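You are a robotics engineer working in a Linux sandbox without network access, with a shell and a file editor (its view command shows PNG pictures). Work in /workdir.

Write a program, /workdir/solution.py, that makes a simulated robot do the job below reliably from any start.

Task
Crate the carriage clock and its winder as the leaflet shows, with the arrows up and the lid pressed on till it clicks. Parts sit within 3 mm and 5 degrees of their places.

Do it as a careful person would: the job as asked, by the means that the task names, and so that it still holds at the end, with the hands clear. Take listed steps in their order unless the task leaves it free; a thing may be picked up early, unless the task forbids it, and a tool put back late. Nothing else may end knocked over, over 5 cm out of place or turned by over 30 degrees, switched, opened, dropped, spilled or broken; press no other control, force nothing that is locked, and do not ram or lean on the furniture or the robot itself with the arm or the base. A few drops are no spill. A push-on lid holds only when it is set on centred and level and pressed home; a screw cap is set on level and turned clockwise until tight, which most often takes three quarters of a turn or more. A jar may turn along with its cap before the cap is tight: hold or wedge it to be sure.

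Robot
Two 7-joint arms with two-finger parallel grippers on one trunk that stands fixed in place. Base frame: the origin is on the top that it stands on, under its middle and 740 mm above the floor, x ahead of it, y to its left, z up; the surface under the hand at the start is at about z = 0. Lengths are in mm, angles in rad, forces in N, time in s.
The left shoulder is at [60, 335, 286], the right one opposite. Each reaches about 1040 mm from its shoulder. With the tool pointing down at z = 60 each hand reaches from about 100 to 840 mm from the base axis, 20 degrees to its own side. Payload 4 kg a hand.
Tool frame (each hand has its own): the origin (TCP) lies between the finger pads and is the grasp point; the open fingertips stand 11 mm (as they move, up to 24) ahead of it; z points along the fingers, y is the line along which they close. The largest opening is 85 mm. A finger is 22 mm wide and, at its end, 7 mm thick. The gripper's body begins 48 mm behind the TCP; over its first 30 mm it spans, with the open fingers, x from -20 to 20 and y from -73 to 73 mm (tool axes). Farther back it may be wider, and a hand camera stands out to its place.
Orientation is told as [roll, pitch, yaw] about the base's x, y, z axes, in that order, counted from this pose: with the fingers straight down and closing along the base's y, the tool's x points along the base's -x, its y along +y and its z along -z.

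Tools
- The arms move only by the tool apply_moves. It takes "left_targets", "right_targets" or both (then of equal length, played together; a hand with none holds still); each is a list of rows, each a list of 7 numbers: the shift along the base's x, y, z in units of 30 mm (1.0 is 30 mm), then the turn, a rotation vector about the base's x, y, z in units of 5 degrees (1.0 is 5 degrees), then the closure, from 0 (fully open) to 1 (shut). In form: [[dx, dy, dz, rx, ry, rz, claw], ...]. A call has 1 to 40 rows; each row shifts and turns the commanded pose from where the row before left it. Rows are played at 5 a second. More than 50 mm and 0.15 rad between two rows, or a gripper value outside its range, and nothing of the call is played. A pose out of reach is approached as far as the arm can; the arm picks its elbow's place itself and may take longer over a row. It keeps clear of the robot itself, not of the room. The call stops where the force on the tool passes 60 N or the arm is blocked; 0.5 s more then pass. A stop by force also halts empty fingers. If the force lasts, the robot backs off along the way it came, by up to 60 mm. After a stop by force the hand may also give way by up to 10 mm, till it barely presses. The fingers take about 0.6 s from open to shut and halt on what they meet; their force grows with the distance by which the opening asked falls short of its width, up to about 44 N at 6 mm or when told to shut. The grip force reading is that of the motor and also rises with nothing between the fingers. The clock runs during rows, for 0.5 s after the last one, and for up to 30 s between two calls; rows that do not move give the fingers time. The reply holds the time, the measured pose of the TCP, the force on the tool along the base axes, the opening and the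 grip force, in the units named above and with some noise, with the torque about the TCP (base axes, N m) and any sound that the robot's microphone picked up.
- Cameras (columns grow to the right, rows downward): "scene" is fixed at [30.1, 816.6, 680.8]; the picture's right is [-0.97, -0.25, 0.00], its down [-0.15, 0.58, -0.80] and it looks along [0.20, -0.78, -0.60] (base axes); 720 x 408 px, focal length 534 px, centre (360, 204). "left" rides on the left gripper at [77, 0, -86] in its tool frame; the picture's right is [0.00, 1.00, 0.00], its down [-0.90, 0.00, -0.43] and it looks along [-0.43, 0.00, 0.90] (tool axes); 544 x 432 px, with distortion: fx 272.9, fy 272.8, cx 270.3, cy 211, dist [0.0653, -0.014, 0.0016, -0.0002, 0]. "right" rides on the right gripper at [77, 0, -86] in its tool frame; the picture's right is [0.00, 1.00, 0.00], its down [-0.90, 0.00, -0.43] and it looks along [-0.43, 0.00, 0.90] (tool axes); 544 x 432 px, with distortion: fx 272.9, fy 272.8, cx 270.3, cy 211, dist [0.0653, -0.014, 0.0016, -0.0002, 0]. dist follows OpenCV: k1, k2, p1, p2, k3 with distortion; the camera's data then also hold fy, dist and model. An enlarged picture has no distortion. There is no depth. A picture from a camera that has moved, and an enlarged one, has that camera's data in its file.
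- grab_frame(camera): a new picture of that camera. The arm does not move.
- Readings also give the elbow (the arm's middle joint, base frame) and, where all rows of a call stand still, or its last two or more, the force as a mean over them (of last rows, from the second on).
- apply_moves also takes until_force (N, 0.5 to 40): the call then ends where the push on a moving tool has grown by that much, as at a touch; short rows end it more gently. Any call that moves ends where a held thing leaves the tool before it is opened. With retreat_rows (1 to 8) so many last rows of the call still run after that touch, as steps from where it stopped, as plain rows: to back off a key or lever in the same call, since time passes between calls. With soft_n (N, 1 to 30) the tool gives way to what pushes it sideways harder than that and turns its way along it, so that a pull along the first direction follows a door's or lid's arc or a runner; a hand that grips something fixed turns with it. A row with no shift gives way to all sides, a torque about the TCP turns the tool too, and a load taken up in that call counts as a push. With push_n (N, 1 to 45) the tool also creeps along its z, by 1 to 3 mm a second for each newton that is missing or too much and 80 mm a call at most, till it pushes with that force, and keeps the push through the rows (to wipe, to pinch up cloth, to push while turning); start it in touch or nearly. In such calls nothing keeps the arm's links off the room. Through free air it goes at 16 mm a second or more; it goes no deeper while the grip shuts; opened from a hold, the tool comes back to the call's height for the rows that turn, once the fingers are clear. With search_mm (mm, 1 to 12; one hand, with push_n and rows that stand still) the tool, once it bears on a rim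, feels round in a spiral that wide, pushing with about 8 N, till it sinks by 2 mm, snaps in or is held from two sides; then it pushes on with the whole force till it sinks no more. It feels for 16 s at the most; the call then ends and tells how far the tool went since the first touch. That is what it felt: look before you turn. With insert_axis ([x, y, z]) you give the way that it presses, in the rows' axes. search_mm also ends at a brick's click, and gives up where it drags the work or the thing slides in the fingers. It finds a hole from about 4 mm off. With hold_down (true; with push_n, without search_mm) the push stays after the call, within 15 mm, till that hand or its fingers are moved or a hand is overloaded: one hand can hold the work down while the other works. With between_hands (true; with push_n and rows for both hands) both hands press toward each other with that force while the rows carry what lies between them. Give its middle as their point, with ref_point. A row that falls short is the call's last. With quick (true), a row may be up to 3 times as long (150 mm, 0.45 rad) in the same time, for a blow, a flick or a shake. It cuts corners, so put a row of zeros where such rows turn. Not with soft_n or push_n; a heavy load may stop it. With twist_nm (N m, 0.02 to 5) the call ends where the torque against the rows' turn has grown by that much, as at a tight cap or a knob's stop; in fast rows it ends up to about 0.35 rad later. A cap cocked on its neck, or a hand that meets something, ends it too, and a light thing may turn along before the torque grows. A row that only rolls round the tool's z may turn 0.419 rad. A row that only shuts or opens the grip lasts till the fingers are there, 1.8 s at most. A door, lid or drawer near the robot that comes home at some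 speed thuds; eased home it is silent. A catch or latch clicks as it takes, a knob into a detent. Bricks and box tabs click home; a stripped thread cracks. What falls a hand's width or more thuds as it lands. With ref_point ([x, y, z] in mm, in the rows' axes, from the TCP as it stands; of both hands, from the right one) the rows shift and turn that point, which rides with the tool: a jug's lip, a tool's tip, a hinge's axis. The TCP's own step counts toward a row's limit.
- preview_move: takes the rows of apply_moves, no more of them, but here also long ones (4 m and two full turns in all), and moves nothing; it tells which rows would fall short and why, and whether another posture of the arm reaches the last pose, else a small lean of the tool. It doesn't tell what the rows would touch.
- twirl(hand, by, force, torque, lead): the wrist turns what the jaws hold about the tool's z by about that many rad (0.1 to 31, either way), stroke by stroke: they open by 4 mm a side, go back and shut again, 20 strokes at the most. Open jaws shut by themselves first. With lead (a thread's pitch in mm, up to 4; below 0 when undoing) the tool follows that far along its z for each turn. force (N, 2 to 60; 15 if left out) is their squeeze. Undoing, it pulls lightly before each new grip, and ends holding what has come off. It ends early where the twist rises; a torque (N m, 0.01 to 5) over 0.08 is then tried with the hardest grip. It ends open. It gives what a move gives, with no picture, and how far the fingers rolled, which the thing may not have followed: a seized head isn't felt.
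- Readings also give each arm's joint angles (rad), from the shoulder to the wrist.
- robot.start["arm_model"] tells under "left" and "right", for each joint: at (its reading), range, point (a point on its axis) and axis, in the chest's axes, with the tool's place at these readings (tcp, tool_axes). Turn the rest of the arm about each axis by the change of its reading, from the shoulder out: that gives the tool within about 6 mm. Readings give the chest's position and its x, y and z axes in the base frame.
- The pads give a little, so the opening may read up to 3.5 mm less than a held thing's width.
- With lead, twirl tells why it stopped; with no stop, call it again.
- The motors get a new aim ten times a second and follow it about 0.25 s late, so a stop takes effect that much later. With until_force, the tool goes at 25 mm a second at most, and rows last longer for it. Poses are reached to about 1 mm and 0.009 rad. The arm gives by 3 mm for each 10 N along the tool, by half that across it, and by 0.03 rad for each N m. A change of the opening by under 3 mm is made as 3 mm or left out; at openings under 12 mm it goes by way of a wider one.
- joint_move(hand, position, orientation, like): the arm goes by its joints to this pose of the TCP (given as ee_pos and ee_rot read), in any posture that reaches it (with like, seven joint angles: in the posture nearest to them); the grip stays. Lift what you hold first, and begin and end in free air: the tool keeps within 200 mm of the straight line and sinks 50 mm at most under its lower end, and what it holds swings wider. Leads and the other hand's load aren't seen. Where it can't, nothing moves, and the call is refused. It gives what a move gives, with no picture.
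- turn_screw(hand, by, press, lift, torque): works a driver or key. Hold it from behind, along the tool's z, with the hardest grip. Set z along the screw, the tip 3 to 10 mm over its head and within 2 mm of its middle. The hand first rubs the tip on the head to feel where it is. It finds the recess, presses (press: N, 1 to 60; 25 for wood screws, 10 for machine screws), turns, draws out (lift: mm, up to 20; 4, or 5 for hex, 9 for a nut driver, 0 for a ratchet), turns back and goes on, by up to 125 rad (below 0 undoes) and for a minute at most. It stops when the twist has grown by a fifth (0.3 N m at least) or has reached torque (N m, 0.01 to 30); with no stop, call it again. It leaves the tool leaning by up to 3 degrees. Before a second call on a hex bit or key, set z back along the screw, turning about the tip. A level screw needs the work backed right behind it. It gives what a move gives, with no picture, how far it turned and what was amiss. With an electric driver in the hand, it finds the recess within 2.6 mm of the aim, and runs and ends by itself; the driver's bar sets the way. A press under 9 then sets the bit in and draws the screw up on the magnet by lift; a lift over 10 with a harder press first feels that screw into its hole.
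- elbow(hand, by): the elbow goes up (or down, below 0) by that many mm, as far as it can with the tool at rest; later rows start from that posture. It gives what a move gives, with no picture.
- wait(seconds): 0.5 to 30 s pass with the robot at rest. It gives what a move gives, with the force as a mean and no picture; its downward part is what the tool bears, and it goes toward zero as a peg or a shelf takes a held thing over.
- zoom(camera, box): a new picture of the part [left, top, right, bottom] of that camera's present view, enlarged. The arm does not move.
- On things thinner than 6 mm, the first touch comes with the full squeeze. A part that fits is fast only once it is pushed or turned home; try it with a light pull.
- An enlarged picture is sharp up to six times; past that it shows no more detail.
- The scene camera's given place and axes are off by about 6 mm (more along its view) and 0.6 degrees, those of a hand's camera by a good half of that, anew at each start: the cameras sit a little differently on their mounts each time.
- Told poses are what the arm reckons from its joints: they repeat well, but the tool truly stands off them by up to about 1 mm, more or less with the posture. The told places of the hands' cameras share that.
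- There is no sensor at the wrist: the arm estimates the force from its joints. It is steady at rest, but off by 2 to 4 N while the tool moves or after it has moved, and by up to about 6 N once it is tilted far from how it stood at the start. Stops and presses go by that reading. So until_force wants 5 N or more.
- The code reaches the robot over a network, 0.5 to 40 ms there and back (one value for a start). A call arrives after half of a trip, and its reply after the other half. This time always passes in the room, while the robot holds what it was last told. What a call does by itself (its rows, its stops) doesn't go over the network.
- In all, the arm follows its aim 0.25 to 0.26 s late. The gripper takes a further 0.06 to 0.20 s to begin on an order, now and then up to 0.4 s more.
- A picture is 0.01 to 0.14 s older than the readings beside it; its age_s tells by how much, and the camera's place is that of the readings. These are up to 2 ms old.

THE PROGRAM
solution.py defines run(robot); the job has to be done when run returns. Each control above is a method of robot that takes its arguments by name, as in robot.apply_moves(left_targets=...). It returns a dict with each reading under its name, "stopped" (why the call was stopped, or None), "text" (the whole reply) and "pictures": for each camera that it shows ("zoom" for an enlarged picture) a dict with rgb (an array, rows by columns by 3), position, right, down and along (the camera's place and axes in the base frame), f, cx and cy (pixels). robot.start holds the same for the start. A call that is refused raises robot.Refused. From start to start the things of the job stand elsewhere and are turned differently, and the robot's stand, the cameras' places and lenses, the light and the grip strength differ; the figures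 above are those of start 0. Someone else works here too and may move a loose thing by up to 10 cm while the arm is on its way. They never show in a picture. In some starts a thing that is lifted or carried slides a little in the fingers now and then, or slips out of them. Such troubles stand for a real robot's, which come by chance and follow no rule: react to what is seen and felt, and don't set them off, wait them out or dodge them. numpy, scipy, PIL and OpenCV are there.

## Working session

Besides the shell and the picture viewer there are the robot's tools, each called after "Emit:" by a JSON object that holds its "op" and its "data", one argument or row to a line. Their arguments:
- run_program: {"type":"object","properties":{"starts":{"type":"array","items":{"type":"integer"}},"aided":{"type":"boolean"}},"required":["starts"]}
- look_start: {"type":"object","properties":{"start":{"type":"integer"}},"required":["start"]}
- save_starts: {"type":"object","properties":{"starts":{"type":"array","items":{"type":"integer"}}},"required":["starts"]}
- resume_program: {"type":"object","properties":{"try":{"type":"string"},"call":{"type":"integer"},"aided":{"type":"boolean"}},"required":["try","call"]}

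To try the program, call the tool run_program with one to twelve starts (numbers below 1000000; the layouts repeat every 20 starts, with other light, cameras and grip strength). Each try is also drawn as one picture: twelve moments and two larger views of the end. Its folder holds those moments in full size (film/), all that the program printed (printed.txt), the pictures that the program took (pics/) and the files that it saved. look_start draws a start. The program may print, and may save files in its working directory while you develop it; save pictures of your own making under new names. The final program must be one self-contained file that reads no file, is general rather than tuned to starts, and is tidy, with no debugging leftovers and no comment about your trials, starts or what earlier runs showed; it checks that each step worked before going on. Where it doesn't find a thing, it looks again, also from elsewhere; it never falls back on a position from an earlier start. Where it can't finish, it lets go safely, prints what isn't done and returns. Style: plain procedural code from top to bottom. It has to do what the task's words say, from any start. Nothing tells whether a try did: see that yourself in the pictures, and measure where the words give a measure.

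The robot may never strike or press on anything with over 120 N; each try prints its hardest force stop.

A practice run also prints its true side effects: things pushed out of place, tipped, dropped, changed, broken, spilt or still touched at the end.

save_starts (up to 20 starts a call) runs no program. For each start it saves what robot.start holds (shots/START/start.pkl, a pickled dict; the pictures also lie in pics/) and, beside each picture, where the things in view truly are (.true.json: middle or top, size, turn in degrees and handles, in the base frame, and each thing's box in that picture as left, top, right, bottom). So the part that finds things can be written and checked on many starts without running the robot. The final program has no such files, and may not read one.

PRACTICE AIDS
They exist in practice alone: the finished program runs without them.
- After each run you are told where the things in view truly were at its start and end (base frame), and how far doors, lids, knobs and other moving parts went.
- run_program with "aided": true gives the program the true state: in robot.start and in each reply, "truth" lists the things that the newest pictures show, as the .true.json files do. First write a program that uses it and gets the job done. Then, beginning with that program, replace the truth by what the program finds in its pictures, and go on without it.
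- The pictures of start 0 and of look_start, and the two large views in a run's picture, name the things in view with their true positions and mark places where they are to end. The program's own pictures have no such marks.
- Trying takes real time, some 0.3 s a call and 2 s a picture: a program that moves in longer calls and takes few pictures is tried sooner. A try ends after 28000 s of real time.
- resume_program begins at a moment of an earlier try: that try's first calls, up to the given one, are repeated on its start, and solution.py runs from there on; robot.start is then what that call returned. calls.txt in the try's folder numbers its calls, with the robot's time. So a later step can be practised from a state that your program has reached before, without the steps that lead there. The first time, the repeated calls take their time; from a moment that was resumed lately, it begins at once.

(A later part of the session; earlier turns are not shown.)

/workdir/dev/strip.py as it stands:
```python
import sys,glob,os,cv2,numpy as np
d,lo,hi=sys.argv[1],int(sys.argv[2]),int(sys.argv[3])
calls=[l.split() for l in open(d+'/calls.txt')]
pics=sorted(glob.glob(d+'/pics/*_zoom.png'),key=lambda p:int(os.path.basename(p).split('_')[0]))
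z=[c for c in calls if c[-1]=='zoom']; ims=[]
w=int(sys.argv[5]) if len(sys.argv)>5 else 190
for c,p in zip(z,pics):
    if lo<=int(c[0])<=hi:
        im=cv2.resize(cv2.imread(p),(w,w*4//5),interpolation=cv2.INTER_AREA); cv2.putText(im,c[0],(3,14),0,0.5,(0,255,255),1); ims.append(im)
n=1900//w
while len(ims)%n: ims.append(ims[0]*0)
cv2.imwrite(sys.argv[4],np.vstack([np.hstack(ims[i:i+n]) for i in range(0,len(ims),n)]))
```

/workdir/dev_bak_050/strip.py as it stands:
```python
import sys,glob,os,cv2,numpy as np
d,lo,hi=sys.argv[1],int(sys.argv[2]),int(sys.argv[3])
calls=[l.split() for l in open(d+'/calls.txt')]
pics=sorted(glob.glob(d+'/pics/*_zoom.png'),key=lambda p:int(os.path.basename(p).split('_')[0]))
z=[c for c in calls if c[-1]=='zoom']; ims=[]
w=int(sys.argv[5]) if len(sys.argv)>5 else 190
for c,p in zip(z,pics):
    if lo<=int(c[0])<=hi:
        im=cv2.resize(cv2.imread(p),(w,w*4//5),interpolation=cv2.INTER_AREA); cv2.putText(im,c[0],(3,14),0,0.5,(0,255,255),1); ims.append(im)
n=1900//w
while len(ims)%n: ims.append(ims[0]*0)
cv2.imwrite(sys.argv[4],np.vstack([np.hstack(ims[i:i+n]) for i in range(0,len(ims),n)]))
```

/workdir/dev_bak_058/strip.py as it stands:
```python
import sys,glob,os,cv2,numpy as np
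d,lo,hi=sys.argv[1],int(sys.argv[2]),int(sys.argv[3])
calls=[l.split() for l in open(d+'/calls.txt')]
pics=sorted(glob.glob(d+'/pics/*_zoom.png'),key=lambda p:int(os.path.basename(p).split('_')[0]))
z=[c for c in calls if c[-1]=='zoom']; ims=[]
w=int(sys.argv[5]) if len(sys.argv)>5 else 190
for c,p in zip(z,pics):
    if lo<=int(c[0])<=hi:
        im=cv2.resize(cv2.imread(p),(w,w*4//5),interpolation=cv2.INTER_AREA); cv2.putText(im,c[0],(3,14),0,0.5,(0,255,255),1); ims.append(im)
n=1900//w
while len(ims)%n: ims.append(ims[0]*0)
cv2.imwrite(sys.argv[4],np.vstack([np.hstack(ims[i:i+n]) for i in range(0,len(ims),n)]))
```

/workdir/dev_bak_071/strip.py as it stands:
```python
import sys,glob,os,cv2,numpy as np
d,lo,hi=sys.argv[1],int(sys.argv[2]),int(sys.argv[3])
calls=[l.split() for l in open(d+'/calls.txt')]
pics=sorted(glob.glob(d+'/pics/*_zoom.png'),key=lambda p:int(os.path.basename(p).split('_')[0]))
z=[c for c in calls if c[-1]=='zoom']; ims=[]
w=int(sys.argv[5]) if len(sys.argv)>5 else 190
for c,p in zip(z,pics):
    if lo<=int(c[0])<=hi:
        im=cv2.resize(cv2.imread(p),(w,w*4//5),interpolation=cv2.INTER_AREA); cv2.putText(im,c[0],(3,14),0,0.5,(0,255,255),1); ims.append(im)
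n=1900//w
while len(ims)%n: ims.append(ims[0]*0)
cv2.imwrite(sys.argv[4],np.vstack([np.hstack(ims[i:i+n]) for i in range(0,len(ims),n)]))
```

View /tmp/s071.png

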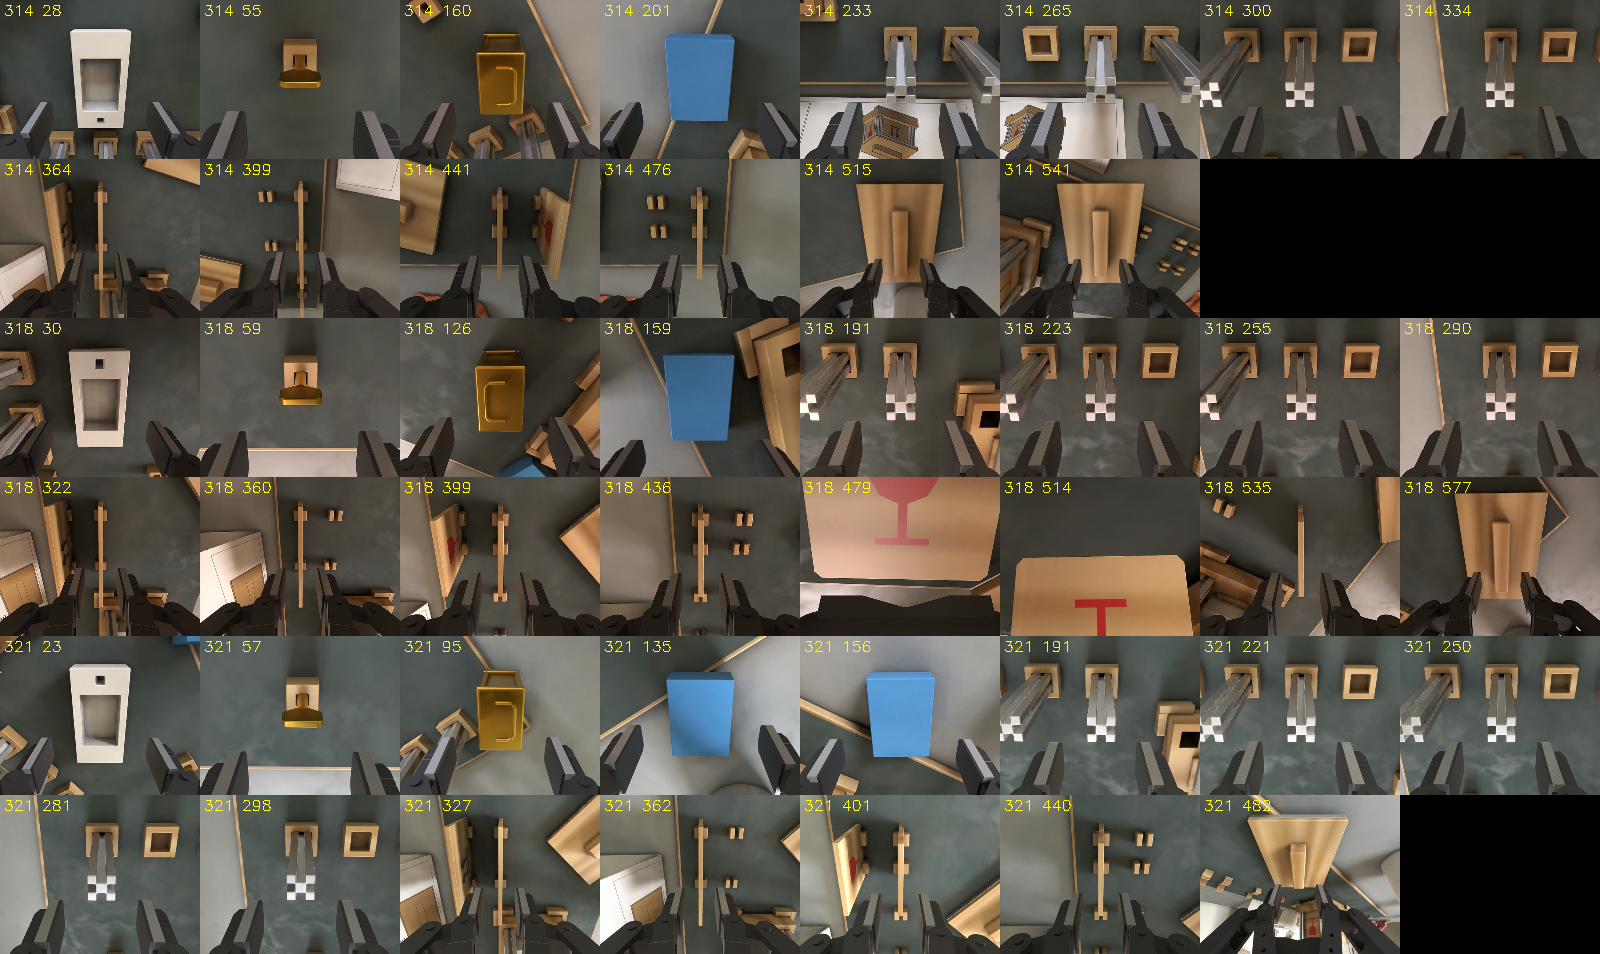

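```bash
cd /workdir; python3 dev/strip.py runs/071_start314 512 546 /tmp/a.png 320; python3 dev/strip.py runs/071_start318 436 576 /tmp/b.png 240; python3 dev/strip.py runs/071_start321 133 160 /tmp/c.png 320;  python3 dev/strip.py runs/071_start321 280 302 /tmp/d.png 320; sed -n 515,546p runs/071_start314/calls.txt | tr '\n' ';'; echo; sed -n 436,480p runs/071_start318/calls.txt | tr '\n' ';'; echo; sed -n 135,160p runs/071_start321/calls.txt | tr '\n' ';'; echo;  sed -n 281,300p runs/071_start321/calls.txt | tr '\n' ';'
```

```text
515 724.7 s zoom;516 724.7 s zoom;517 724.7 s zoom;518 729.8 s joint_move;519 729.9 s zoom;520 731.0 s apply_moves;521 732.1 s apply_moves;522 733.3 s apply_moves;523 734.4 s apply_moves;524 735.5 s apply_moves;525 735.5 s zoom;526 737.7 s apply_moves;527 738.8 s apply_moves;528 740.6 s apply_moves;529 740.6 s zoom;530 742.8 s joint_move;531 743.9 s apply_moves;532 745.2 s apply_moves;533 748.2 s joint_move;534 749.4 s joint_move;535 749.4 s zoom;536 750.8 s joint_move;537 753.6 s joint_move;538 753.6 s zoom;539 755.9 s apply_moves;540 759.2 s joint_move;541 759.2 s zoom;542 759.3 s zoom;543 759.3 s zoom;544 762.0 s joint_move;545 764.4 s joint_move;546 764.4 s zoom;
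436 565.4 s zoom;437 565.4 s zoom;438 565.4 s zoom;439 570.1 s joint_move;440 570.2 s zoom;441 571.3 s apply_moves;442 572.4 s apply_moves;443 573.6 s apply_moves;444 574.7 s apply_moves;445 575.8 s apply_moves;446 575.8 s zoom;447 578.2 s apply_moves;448 579.3 s apply_moves;449 581.0 s apply_moves;450 581.0 s zoom;451 581.1 s zoom;452 584.7 s joint_move;453 585.7 s apply_moves;454 586.4 s apply_moves;455 589.3 s joint_move;456 589.4 s zoom;457 592.5 s joint_move;458 595.3 s joint_move;459 595.4 s zoom;460 598.4 s joint_move;461 601.5 s joint_move;462 601.6 s zoom;463 605.8 s joint_move;464 605.8 s zoom;465 610.9 s apply_moves;466 614.2 s joint_move;467 614.2 s zoom;468 615.4 s apply_moves;469 616.5 s apply_moves;470 617.6 s apply_moves;471 617.7 s zoom;472 619.8 s apply_moves;473 622.0 s apply_moves;474 623.0 s apply_moves;475 624.7 s apply_moves;476 624.7 s zoom;477 624.8 s zoom;478 627.7 s joint_move;479 627.7 s zoom;480 627.8 s zoom;
135 204.9 s zoom;136 204.9 s zoom;137 204.9 s zoom;138 207.2 s joint_move;139 209.4 s joint_move;140 209.4 s zoom;141 210.6 s apply_moves;142 211.7 s apply_moves;143 212.8 s apply_moves;144 214.0 s apply_moves;145 214.0 s zoom;146 214.9 s apply_moves;147 216.9 s joint_move;148 217.0 s zoom;149 221.7 s joint_move;150 221.7 s zoom;151 228.3 s joint_move;152 231.7 s joint_move;153 232.6 s apply_moves;154 236.4 s joint_move;155 239.8 s joint_move;156 239.8 s zoom;157 239.8 s zoom;158 239.9 s zoom;159 241.6 s joint_move;160 243.4 s joint_move;
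281 377.3 s zoom;282 377.3 s zoom;283 377.4 s zoom;284 381.0 s joint_move;285 381.0 s zoom;286 382.2 s apply_moves;287 383.3 s apply_moves;288 383.4 s zoom;289 384.2 s apply_moves;290 385.4 s joint_move;291 387.1 s joint_move;292 387.1 s zoom;293 388.3 s joint_move;294 391.8 s joint_move;295 393.9 s joint_move;296 393.9 s zoom;297 401.0 s joint_move;298 401.0 s zoom;299 401.1 s zoom;300 401.1 s zoom;
```

View /tmp/a.png

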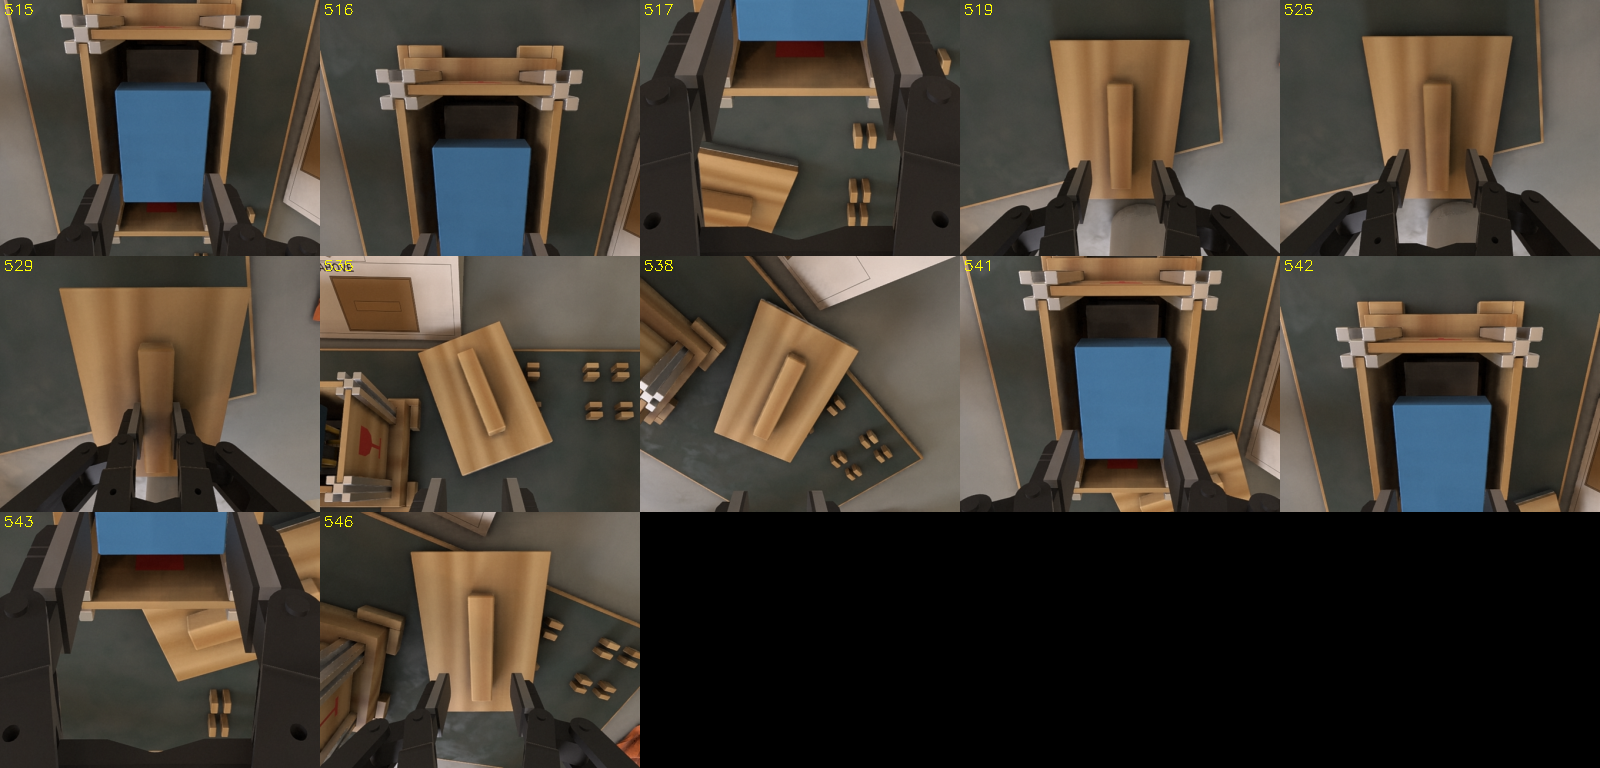

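View /tmp/b.png

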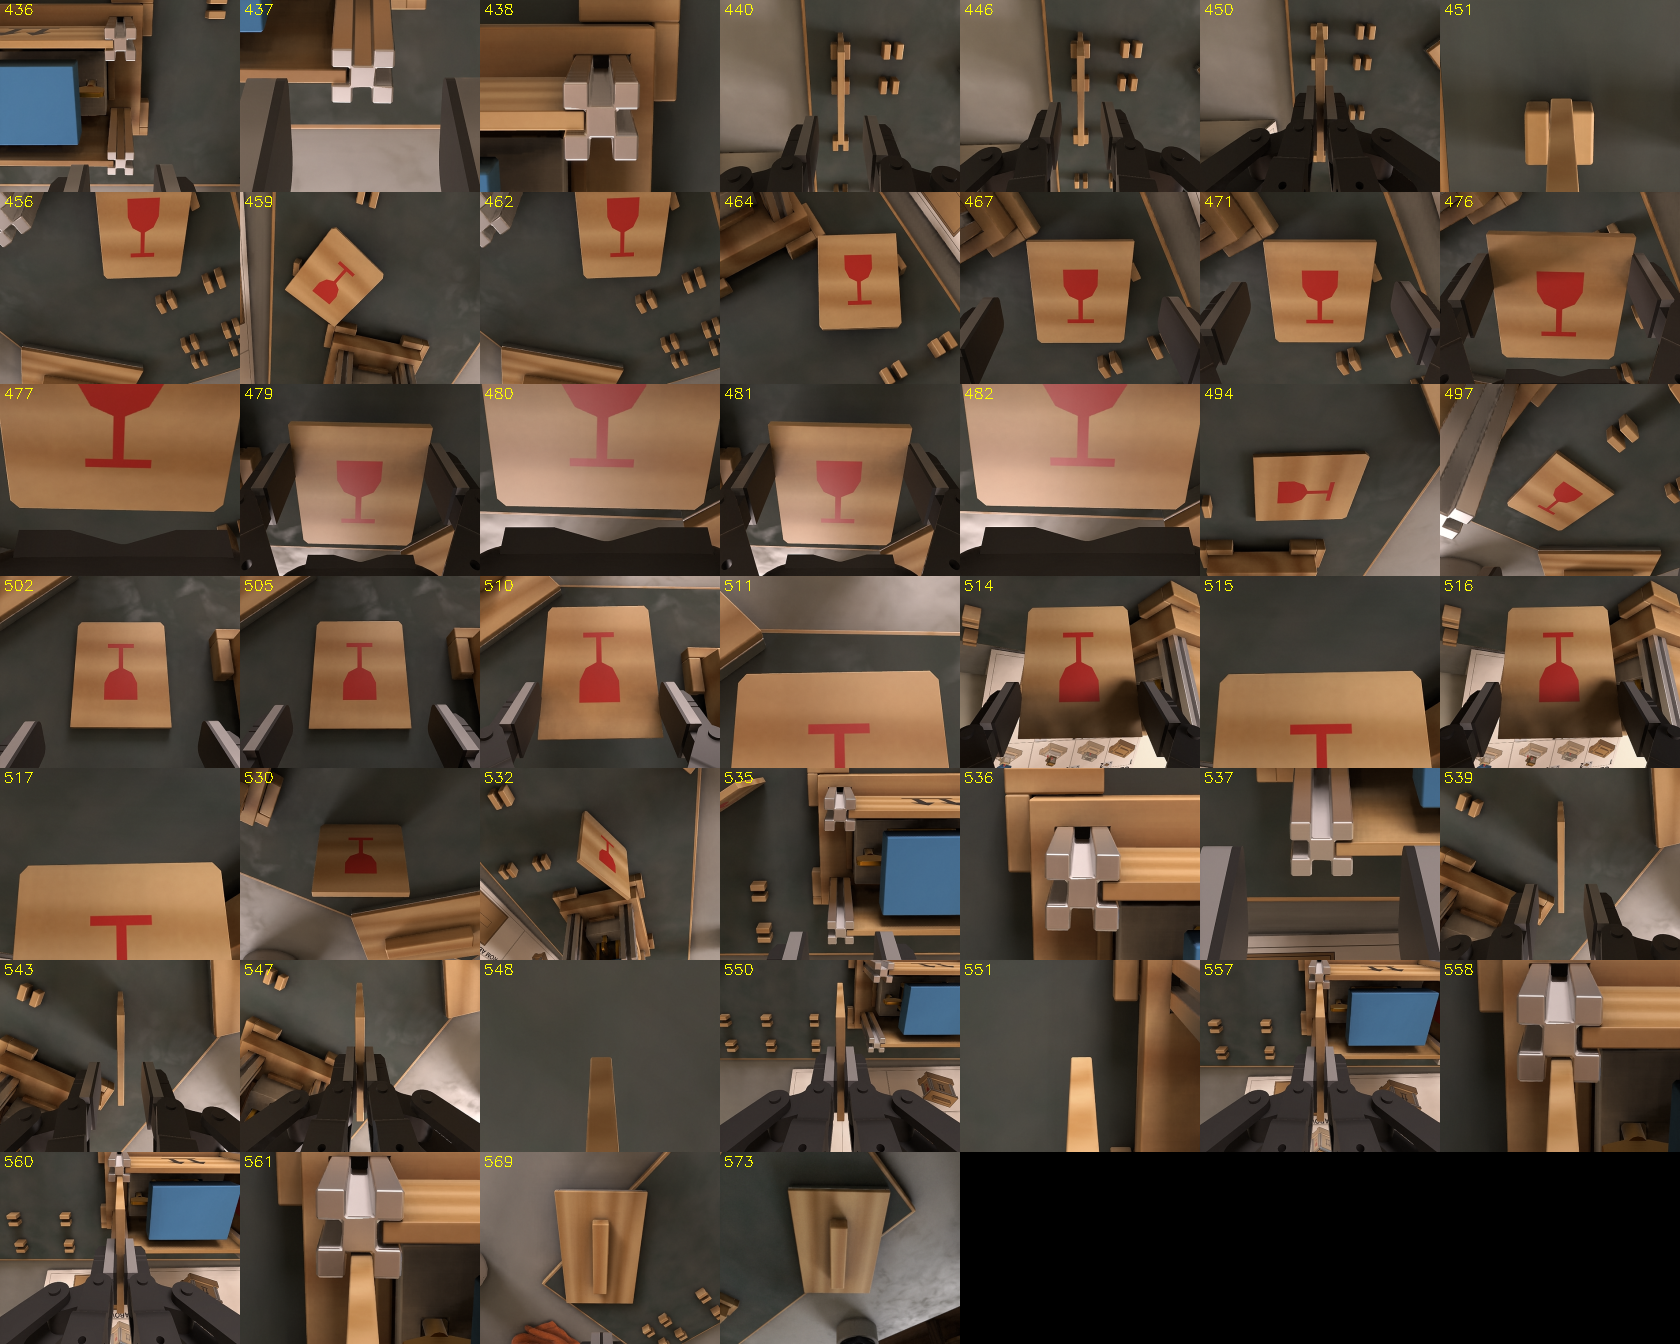

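View /tmp/c.png

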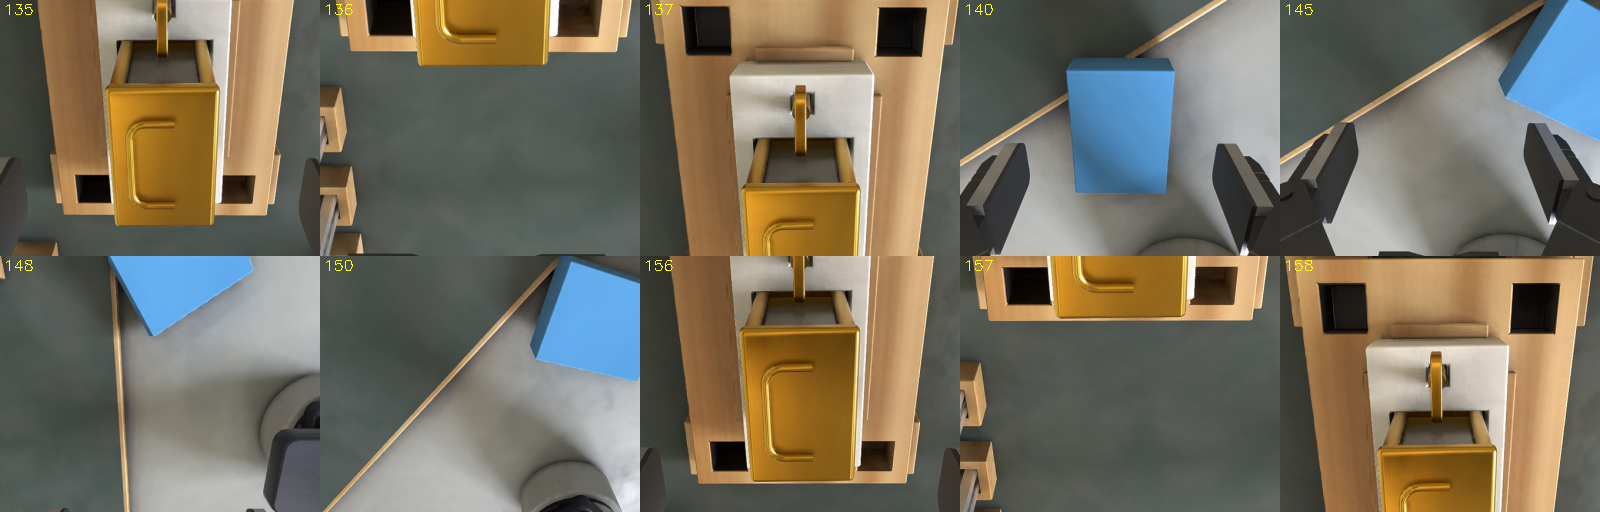

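View /tmp/d.png

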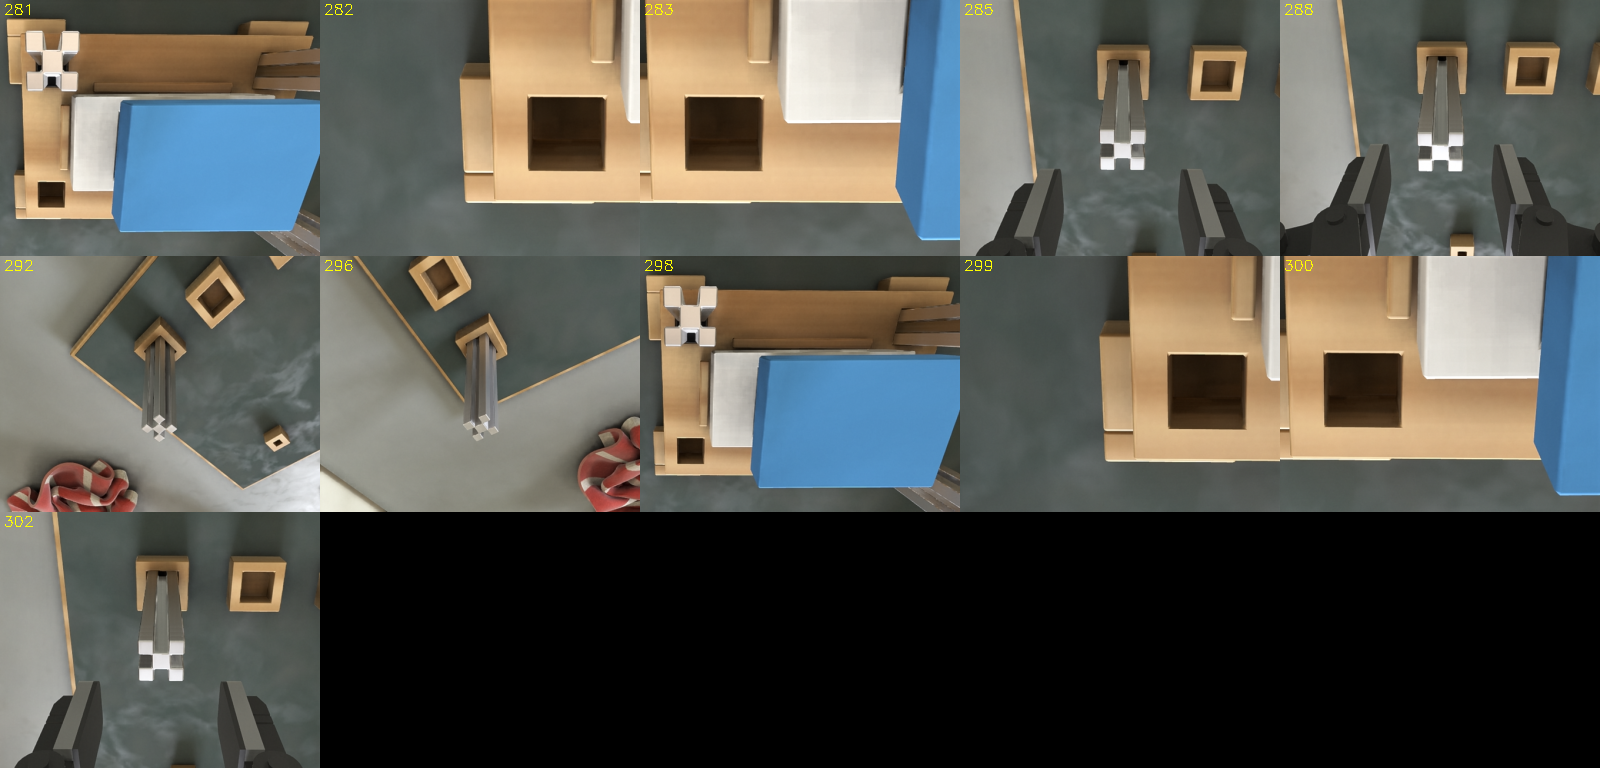

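```bash
cd /workdir; python3 dev/strip.py runs/071_start314 76 166 /tmp/a.png 240; python3 - <<'E'
import cv2,glob,numpy as np
ims=[]
for d in sorted(glob.glob('/workdir/runs/071_start*')):
    im=cv2.imread(sorted(glob.glob(d+'/film/11_*.png'))[0]); print(im.shape)
    im=cv2.resize(im,(640,int(640*im.shape[0]/im.shape[1])))
    cv2.putText(im,d[-3:],(5,22),0,0.7,(0,255,255),2); ims.append(im)
cv2.imwrite('/tmp/e.png',np.vstack([np.hstack(ims[i:i+3]) for i in range(0,12,3)]))
E
```

```text
(400, 640, 3)
(400, 640, 3)
(400, 640, 3)
(400, 640, 3)
(400, 640, 3)
(400, 640, 3)
(400, 640, 3)
(400, 640, 3)
(400, 640, 3)
(400, 640, 3)
(400, 640, 3)
(400, 640, 3)
```

View /tmp/a.png

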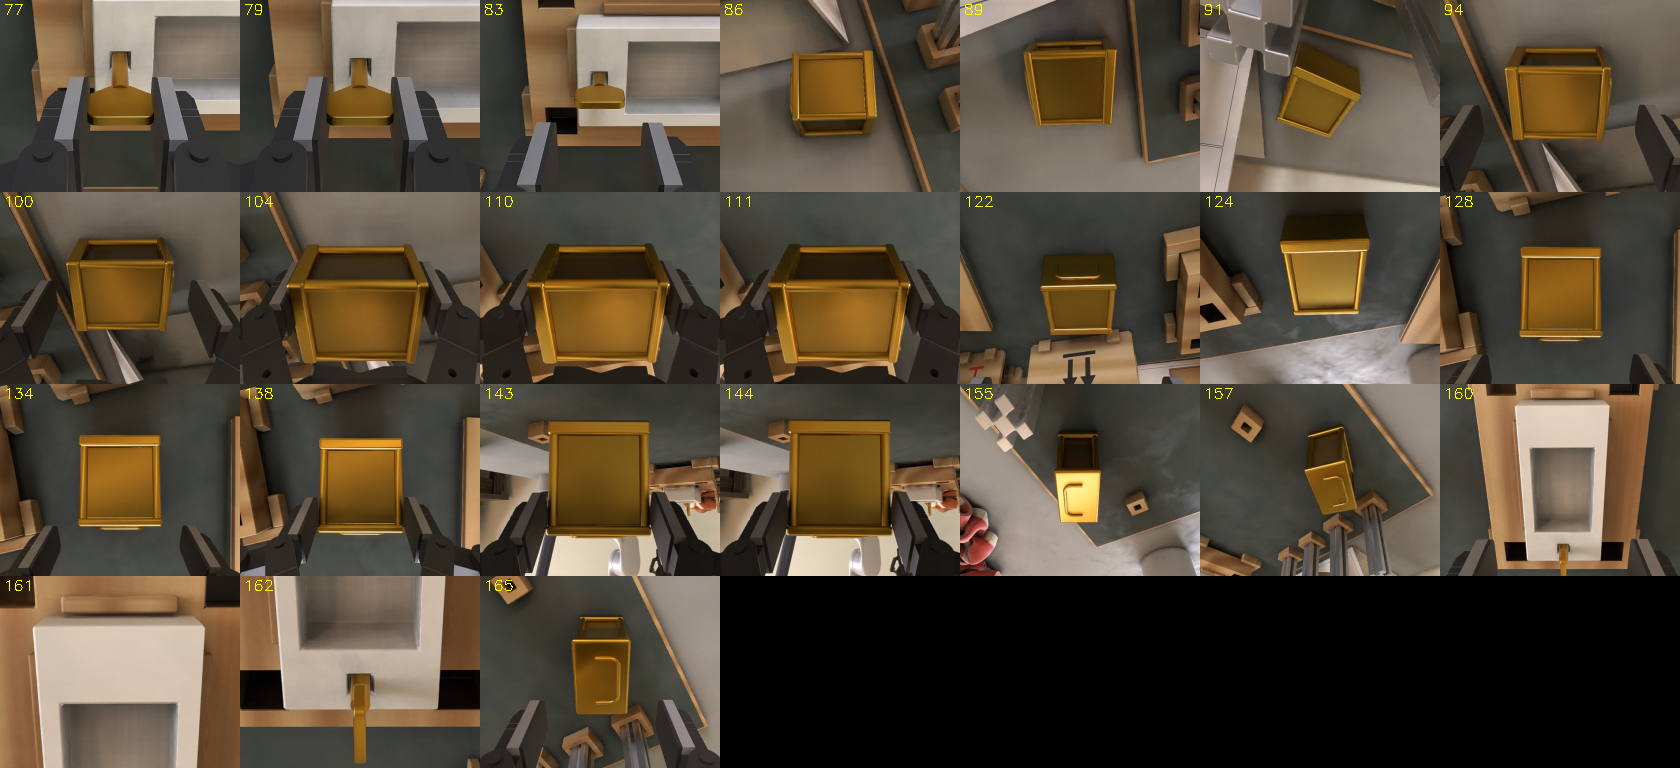

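View /tmp/e.png

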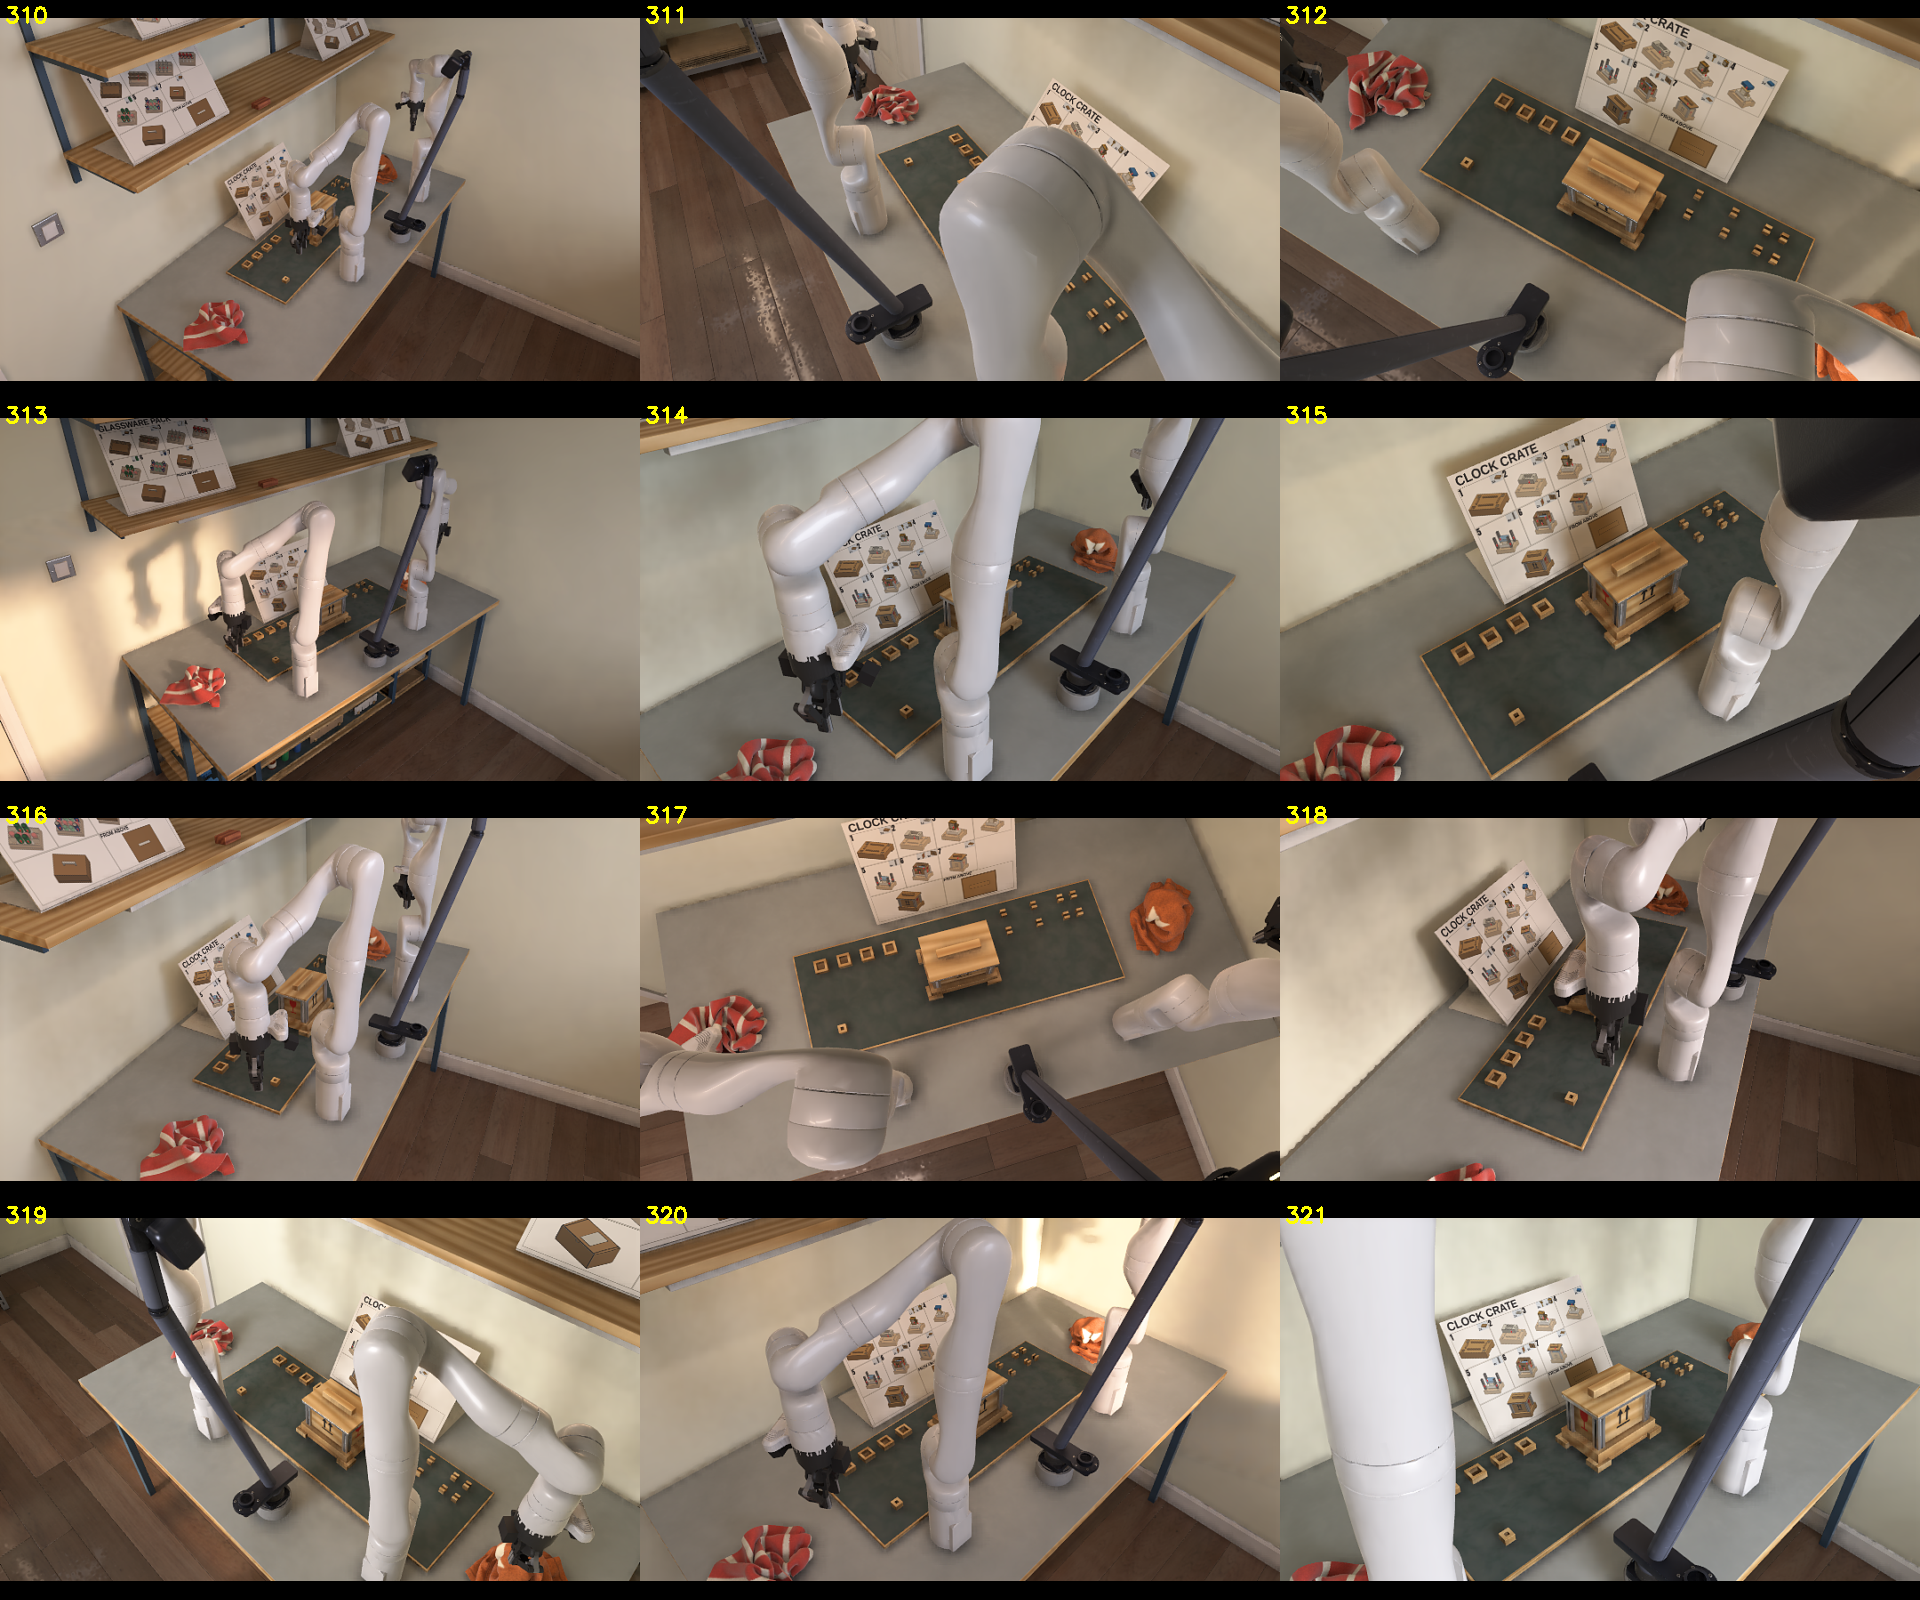

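```bash
cd /workdir; python3 dev/strip.py runs/071_start316 395 440 /tmp/a.png 260; cmp solution.py runs/071_start321/solution.py && echo same; grep -nE "open\(|import |pickle|imwrite|imread|truth|print\(|trial|start [0-9]|debug|TODO|sleep" solution.py; python3 -m pyflakes solution.py 2>/dev/null; sed -n '1440,1554p' solution.py
```

```text
same
10:import functools
11:import itertools
13:import cv2
14:import numpy as np
15:from scipy.sparse.csgraph import dijkstra
16:from scipy.spatial.transform import Rotation
1548:        print('The robot refused a call:', refusal)
1554:    print('Not done, not in place: ' + ', '.join(todo) if todo else 'The clock is crated and the lid is on.')
        lean = state['parts'][name][:3, 2] * (1, 1, 0)
        if np.linalg.norm(lean) * size[0] > 2.5:        # a peg that has caught tips toward its hole, a cup away
            offset = bias = bias + (-0.9 if cup else 0.6) * unit(lean)
        else:
            offset = bias + place[:3, :3] @ probe
        shift_hand(robot, hand, raised(arm['at'], max(hover[2, 3] - state['parts'][name][2, 3], 12)), step=8)
    return False


def pressed_down(robot, hand, name, place):
    """Presses on a panel's top edge with the shut fingertips. Returns whether they find it at its seat."""
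    arm, top = state[hand], placed(place, shape_of(name)['hull'])
    set_fingers(robot, hand, 0)
    for force in (8, 20):
        gap = clearance(arm['at'][None], gripper(0), top, 100)[0]
        shift_hand(robot, hand, raised(arm['at'], -gap - 6 - force / 2), step=2, until_force=force)
        gap = clearance(arm['at'][None], gripper(0), top, 100)[0]
        if gap < 2.5:
            break
    shift_hand(robot, hand, raised(arm['at'], 25))
    return -4 < gap < 2.5


def in_place(name, site):
    """Whether a part sits where the leaflet wants it."""
    goals = site @ PARTS[name][1] @ np.array(shape_of(name)['alike'])
    shift = state['parts'][name][:3, 3] - goals[0, :3, 3]
    angle = min(apart(goal, state['parts'][name])[1] for goal in goals)
    return np.linalg.norm(shift) < 3 and shift[2] < 2 and angle < 4.5


def check(robot, hand, name, site, place):
    """Checks a part that has just been let go in its place. Returns 'placed', 'again' or 'lost'."""
    state['parts'][name] = place
    if 'thin' in shape_of(name):
        return 'placed' if pressed_down(robot, hand, name, place) else 'lost'
    if (see_part(robot, hand, name) and in_place(name, site)) or name == 'lid':      # a lid that has caught is home
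        return 'placed'
    if not inspect(robot, name, loose=False):
        return 'lost'
    return 'placed' if in_place(name, site) else 'again'


def move_part(robot, name, skip):
    """One attempt at taking a part to its place or to a better starting point, leaving out some of the best grasps.

    Returns 'placed', 'again' (its pose is known), 'lost' (it has to be looked for) or 'stuck'.
    """
    here = state['parts'][name]
    options = ((*way, final) for ways, final in plans(name) for way in (ways[skip:] + ways[:skip])[:24:3])
    for hand, grasp, width, opening, goal, final in options:
        take_turn(robot, hand)
        set_fingers(robot, hand, opening)
        hover = raised(goal, shape_of(name)['depth'] + 18)
        site = see_site(robot, hand, name) if final and travel(robot, hand, hover @ grasp) else None
        if (site is not None or not final) and travel(robot, hand, backed(here @ grasp, 55)):
            break
    else:
        return 'stuck'
    if not see_part(robot, hand, name):
        return 'lost'
    if max(apart(here, state['parts'][name])) > 6:
        return 'again'
    here = state['parts'][name]
    if not pick(robot, name, hand, grasp, width):
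        return 'lost'
    if final:
        place = site @ inverse(state['crate']) @ goal
        if insert(robot, hand, place):
            let_go(robot, hand)
            return check(robot, hand, name, site, place)
    elif bring(robot, hand, raised(goal, 35)):
        here = goal
    set_down(robot, hand, name, here)
    return 'lost'


def install(robot, name):
    """Puts a part in its place. Returns whether it is there."""
    loose = PARTS[name][3] is None
    outcome = 'lost' if loose else 'again'
    for attempt in range(ATTEMPTS):
        if outcome in ('lost', 'stuck'):
            if not locate(robot, name, loose):
                return False
            if name != 'lid' and in_place(name, state['crate']):
                return True
        outcome = move_part(robot, name, skip=max(attempt - 2, 0))
        if outcome == 'placed':
            return True
    return False


# ---------------------------------------------------------------- the job

def run(robot):
    begin(robot)
    todo = list(PARTS)[1:]
    try:
        draw_back(robot)
        for hand in HANDS:
            if not calibrate(robot, hand) and park(robot, hand):
                calibrate(robot, hand)
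        if find_crate(robot):
            find_leaflet(survey(robot, [name for name in todo if name not in state['parts']]))
            while todo and install(robot, todo[0]):
                todo.pop(0)
    except robot.Refused as refusal:
        print('The robot refused a call:', refusal)
    for hand in HANDS:
        name = state[hand]['load']
        if name:
            set_down(robot, hand, name, resting(shape_of(name), state['parts'][name][None])[0])
        park(robot, hand)
    print('Not done, not in place: ' + ', '.join(todo) if todo else 'The clock is crated and the lid is on.')
```

View /tmp/a.png

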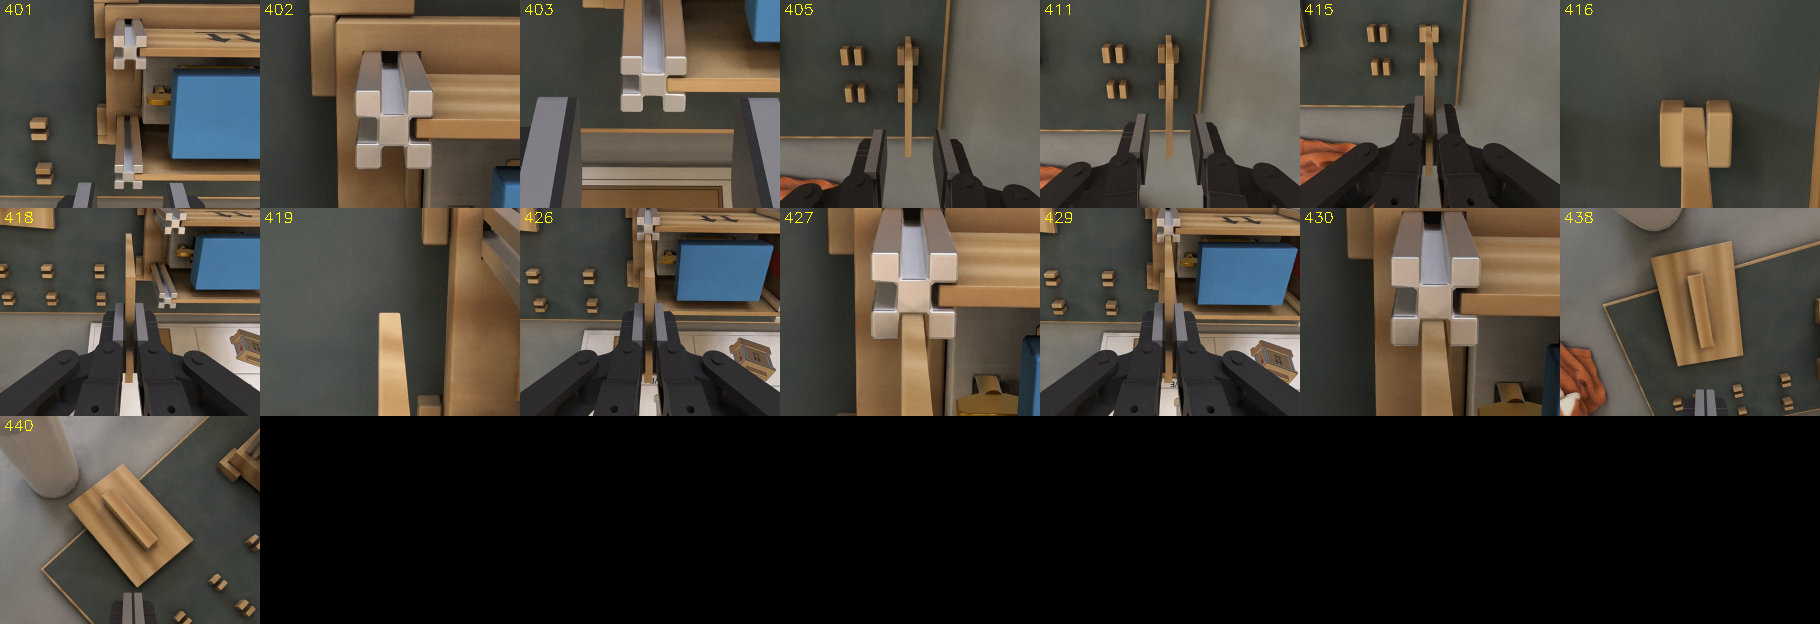

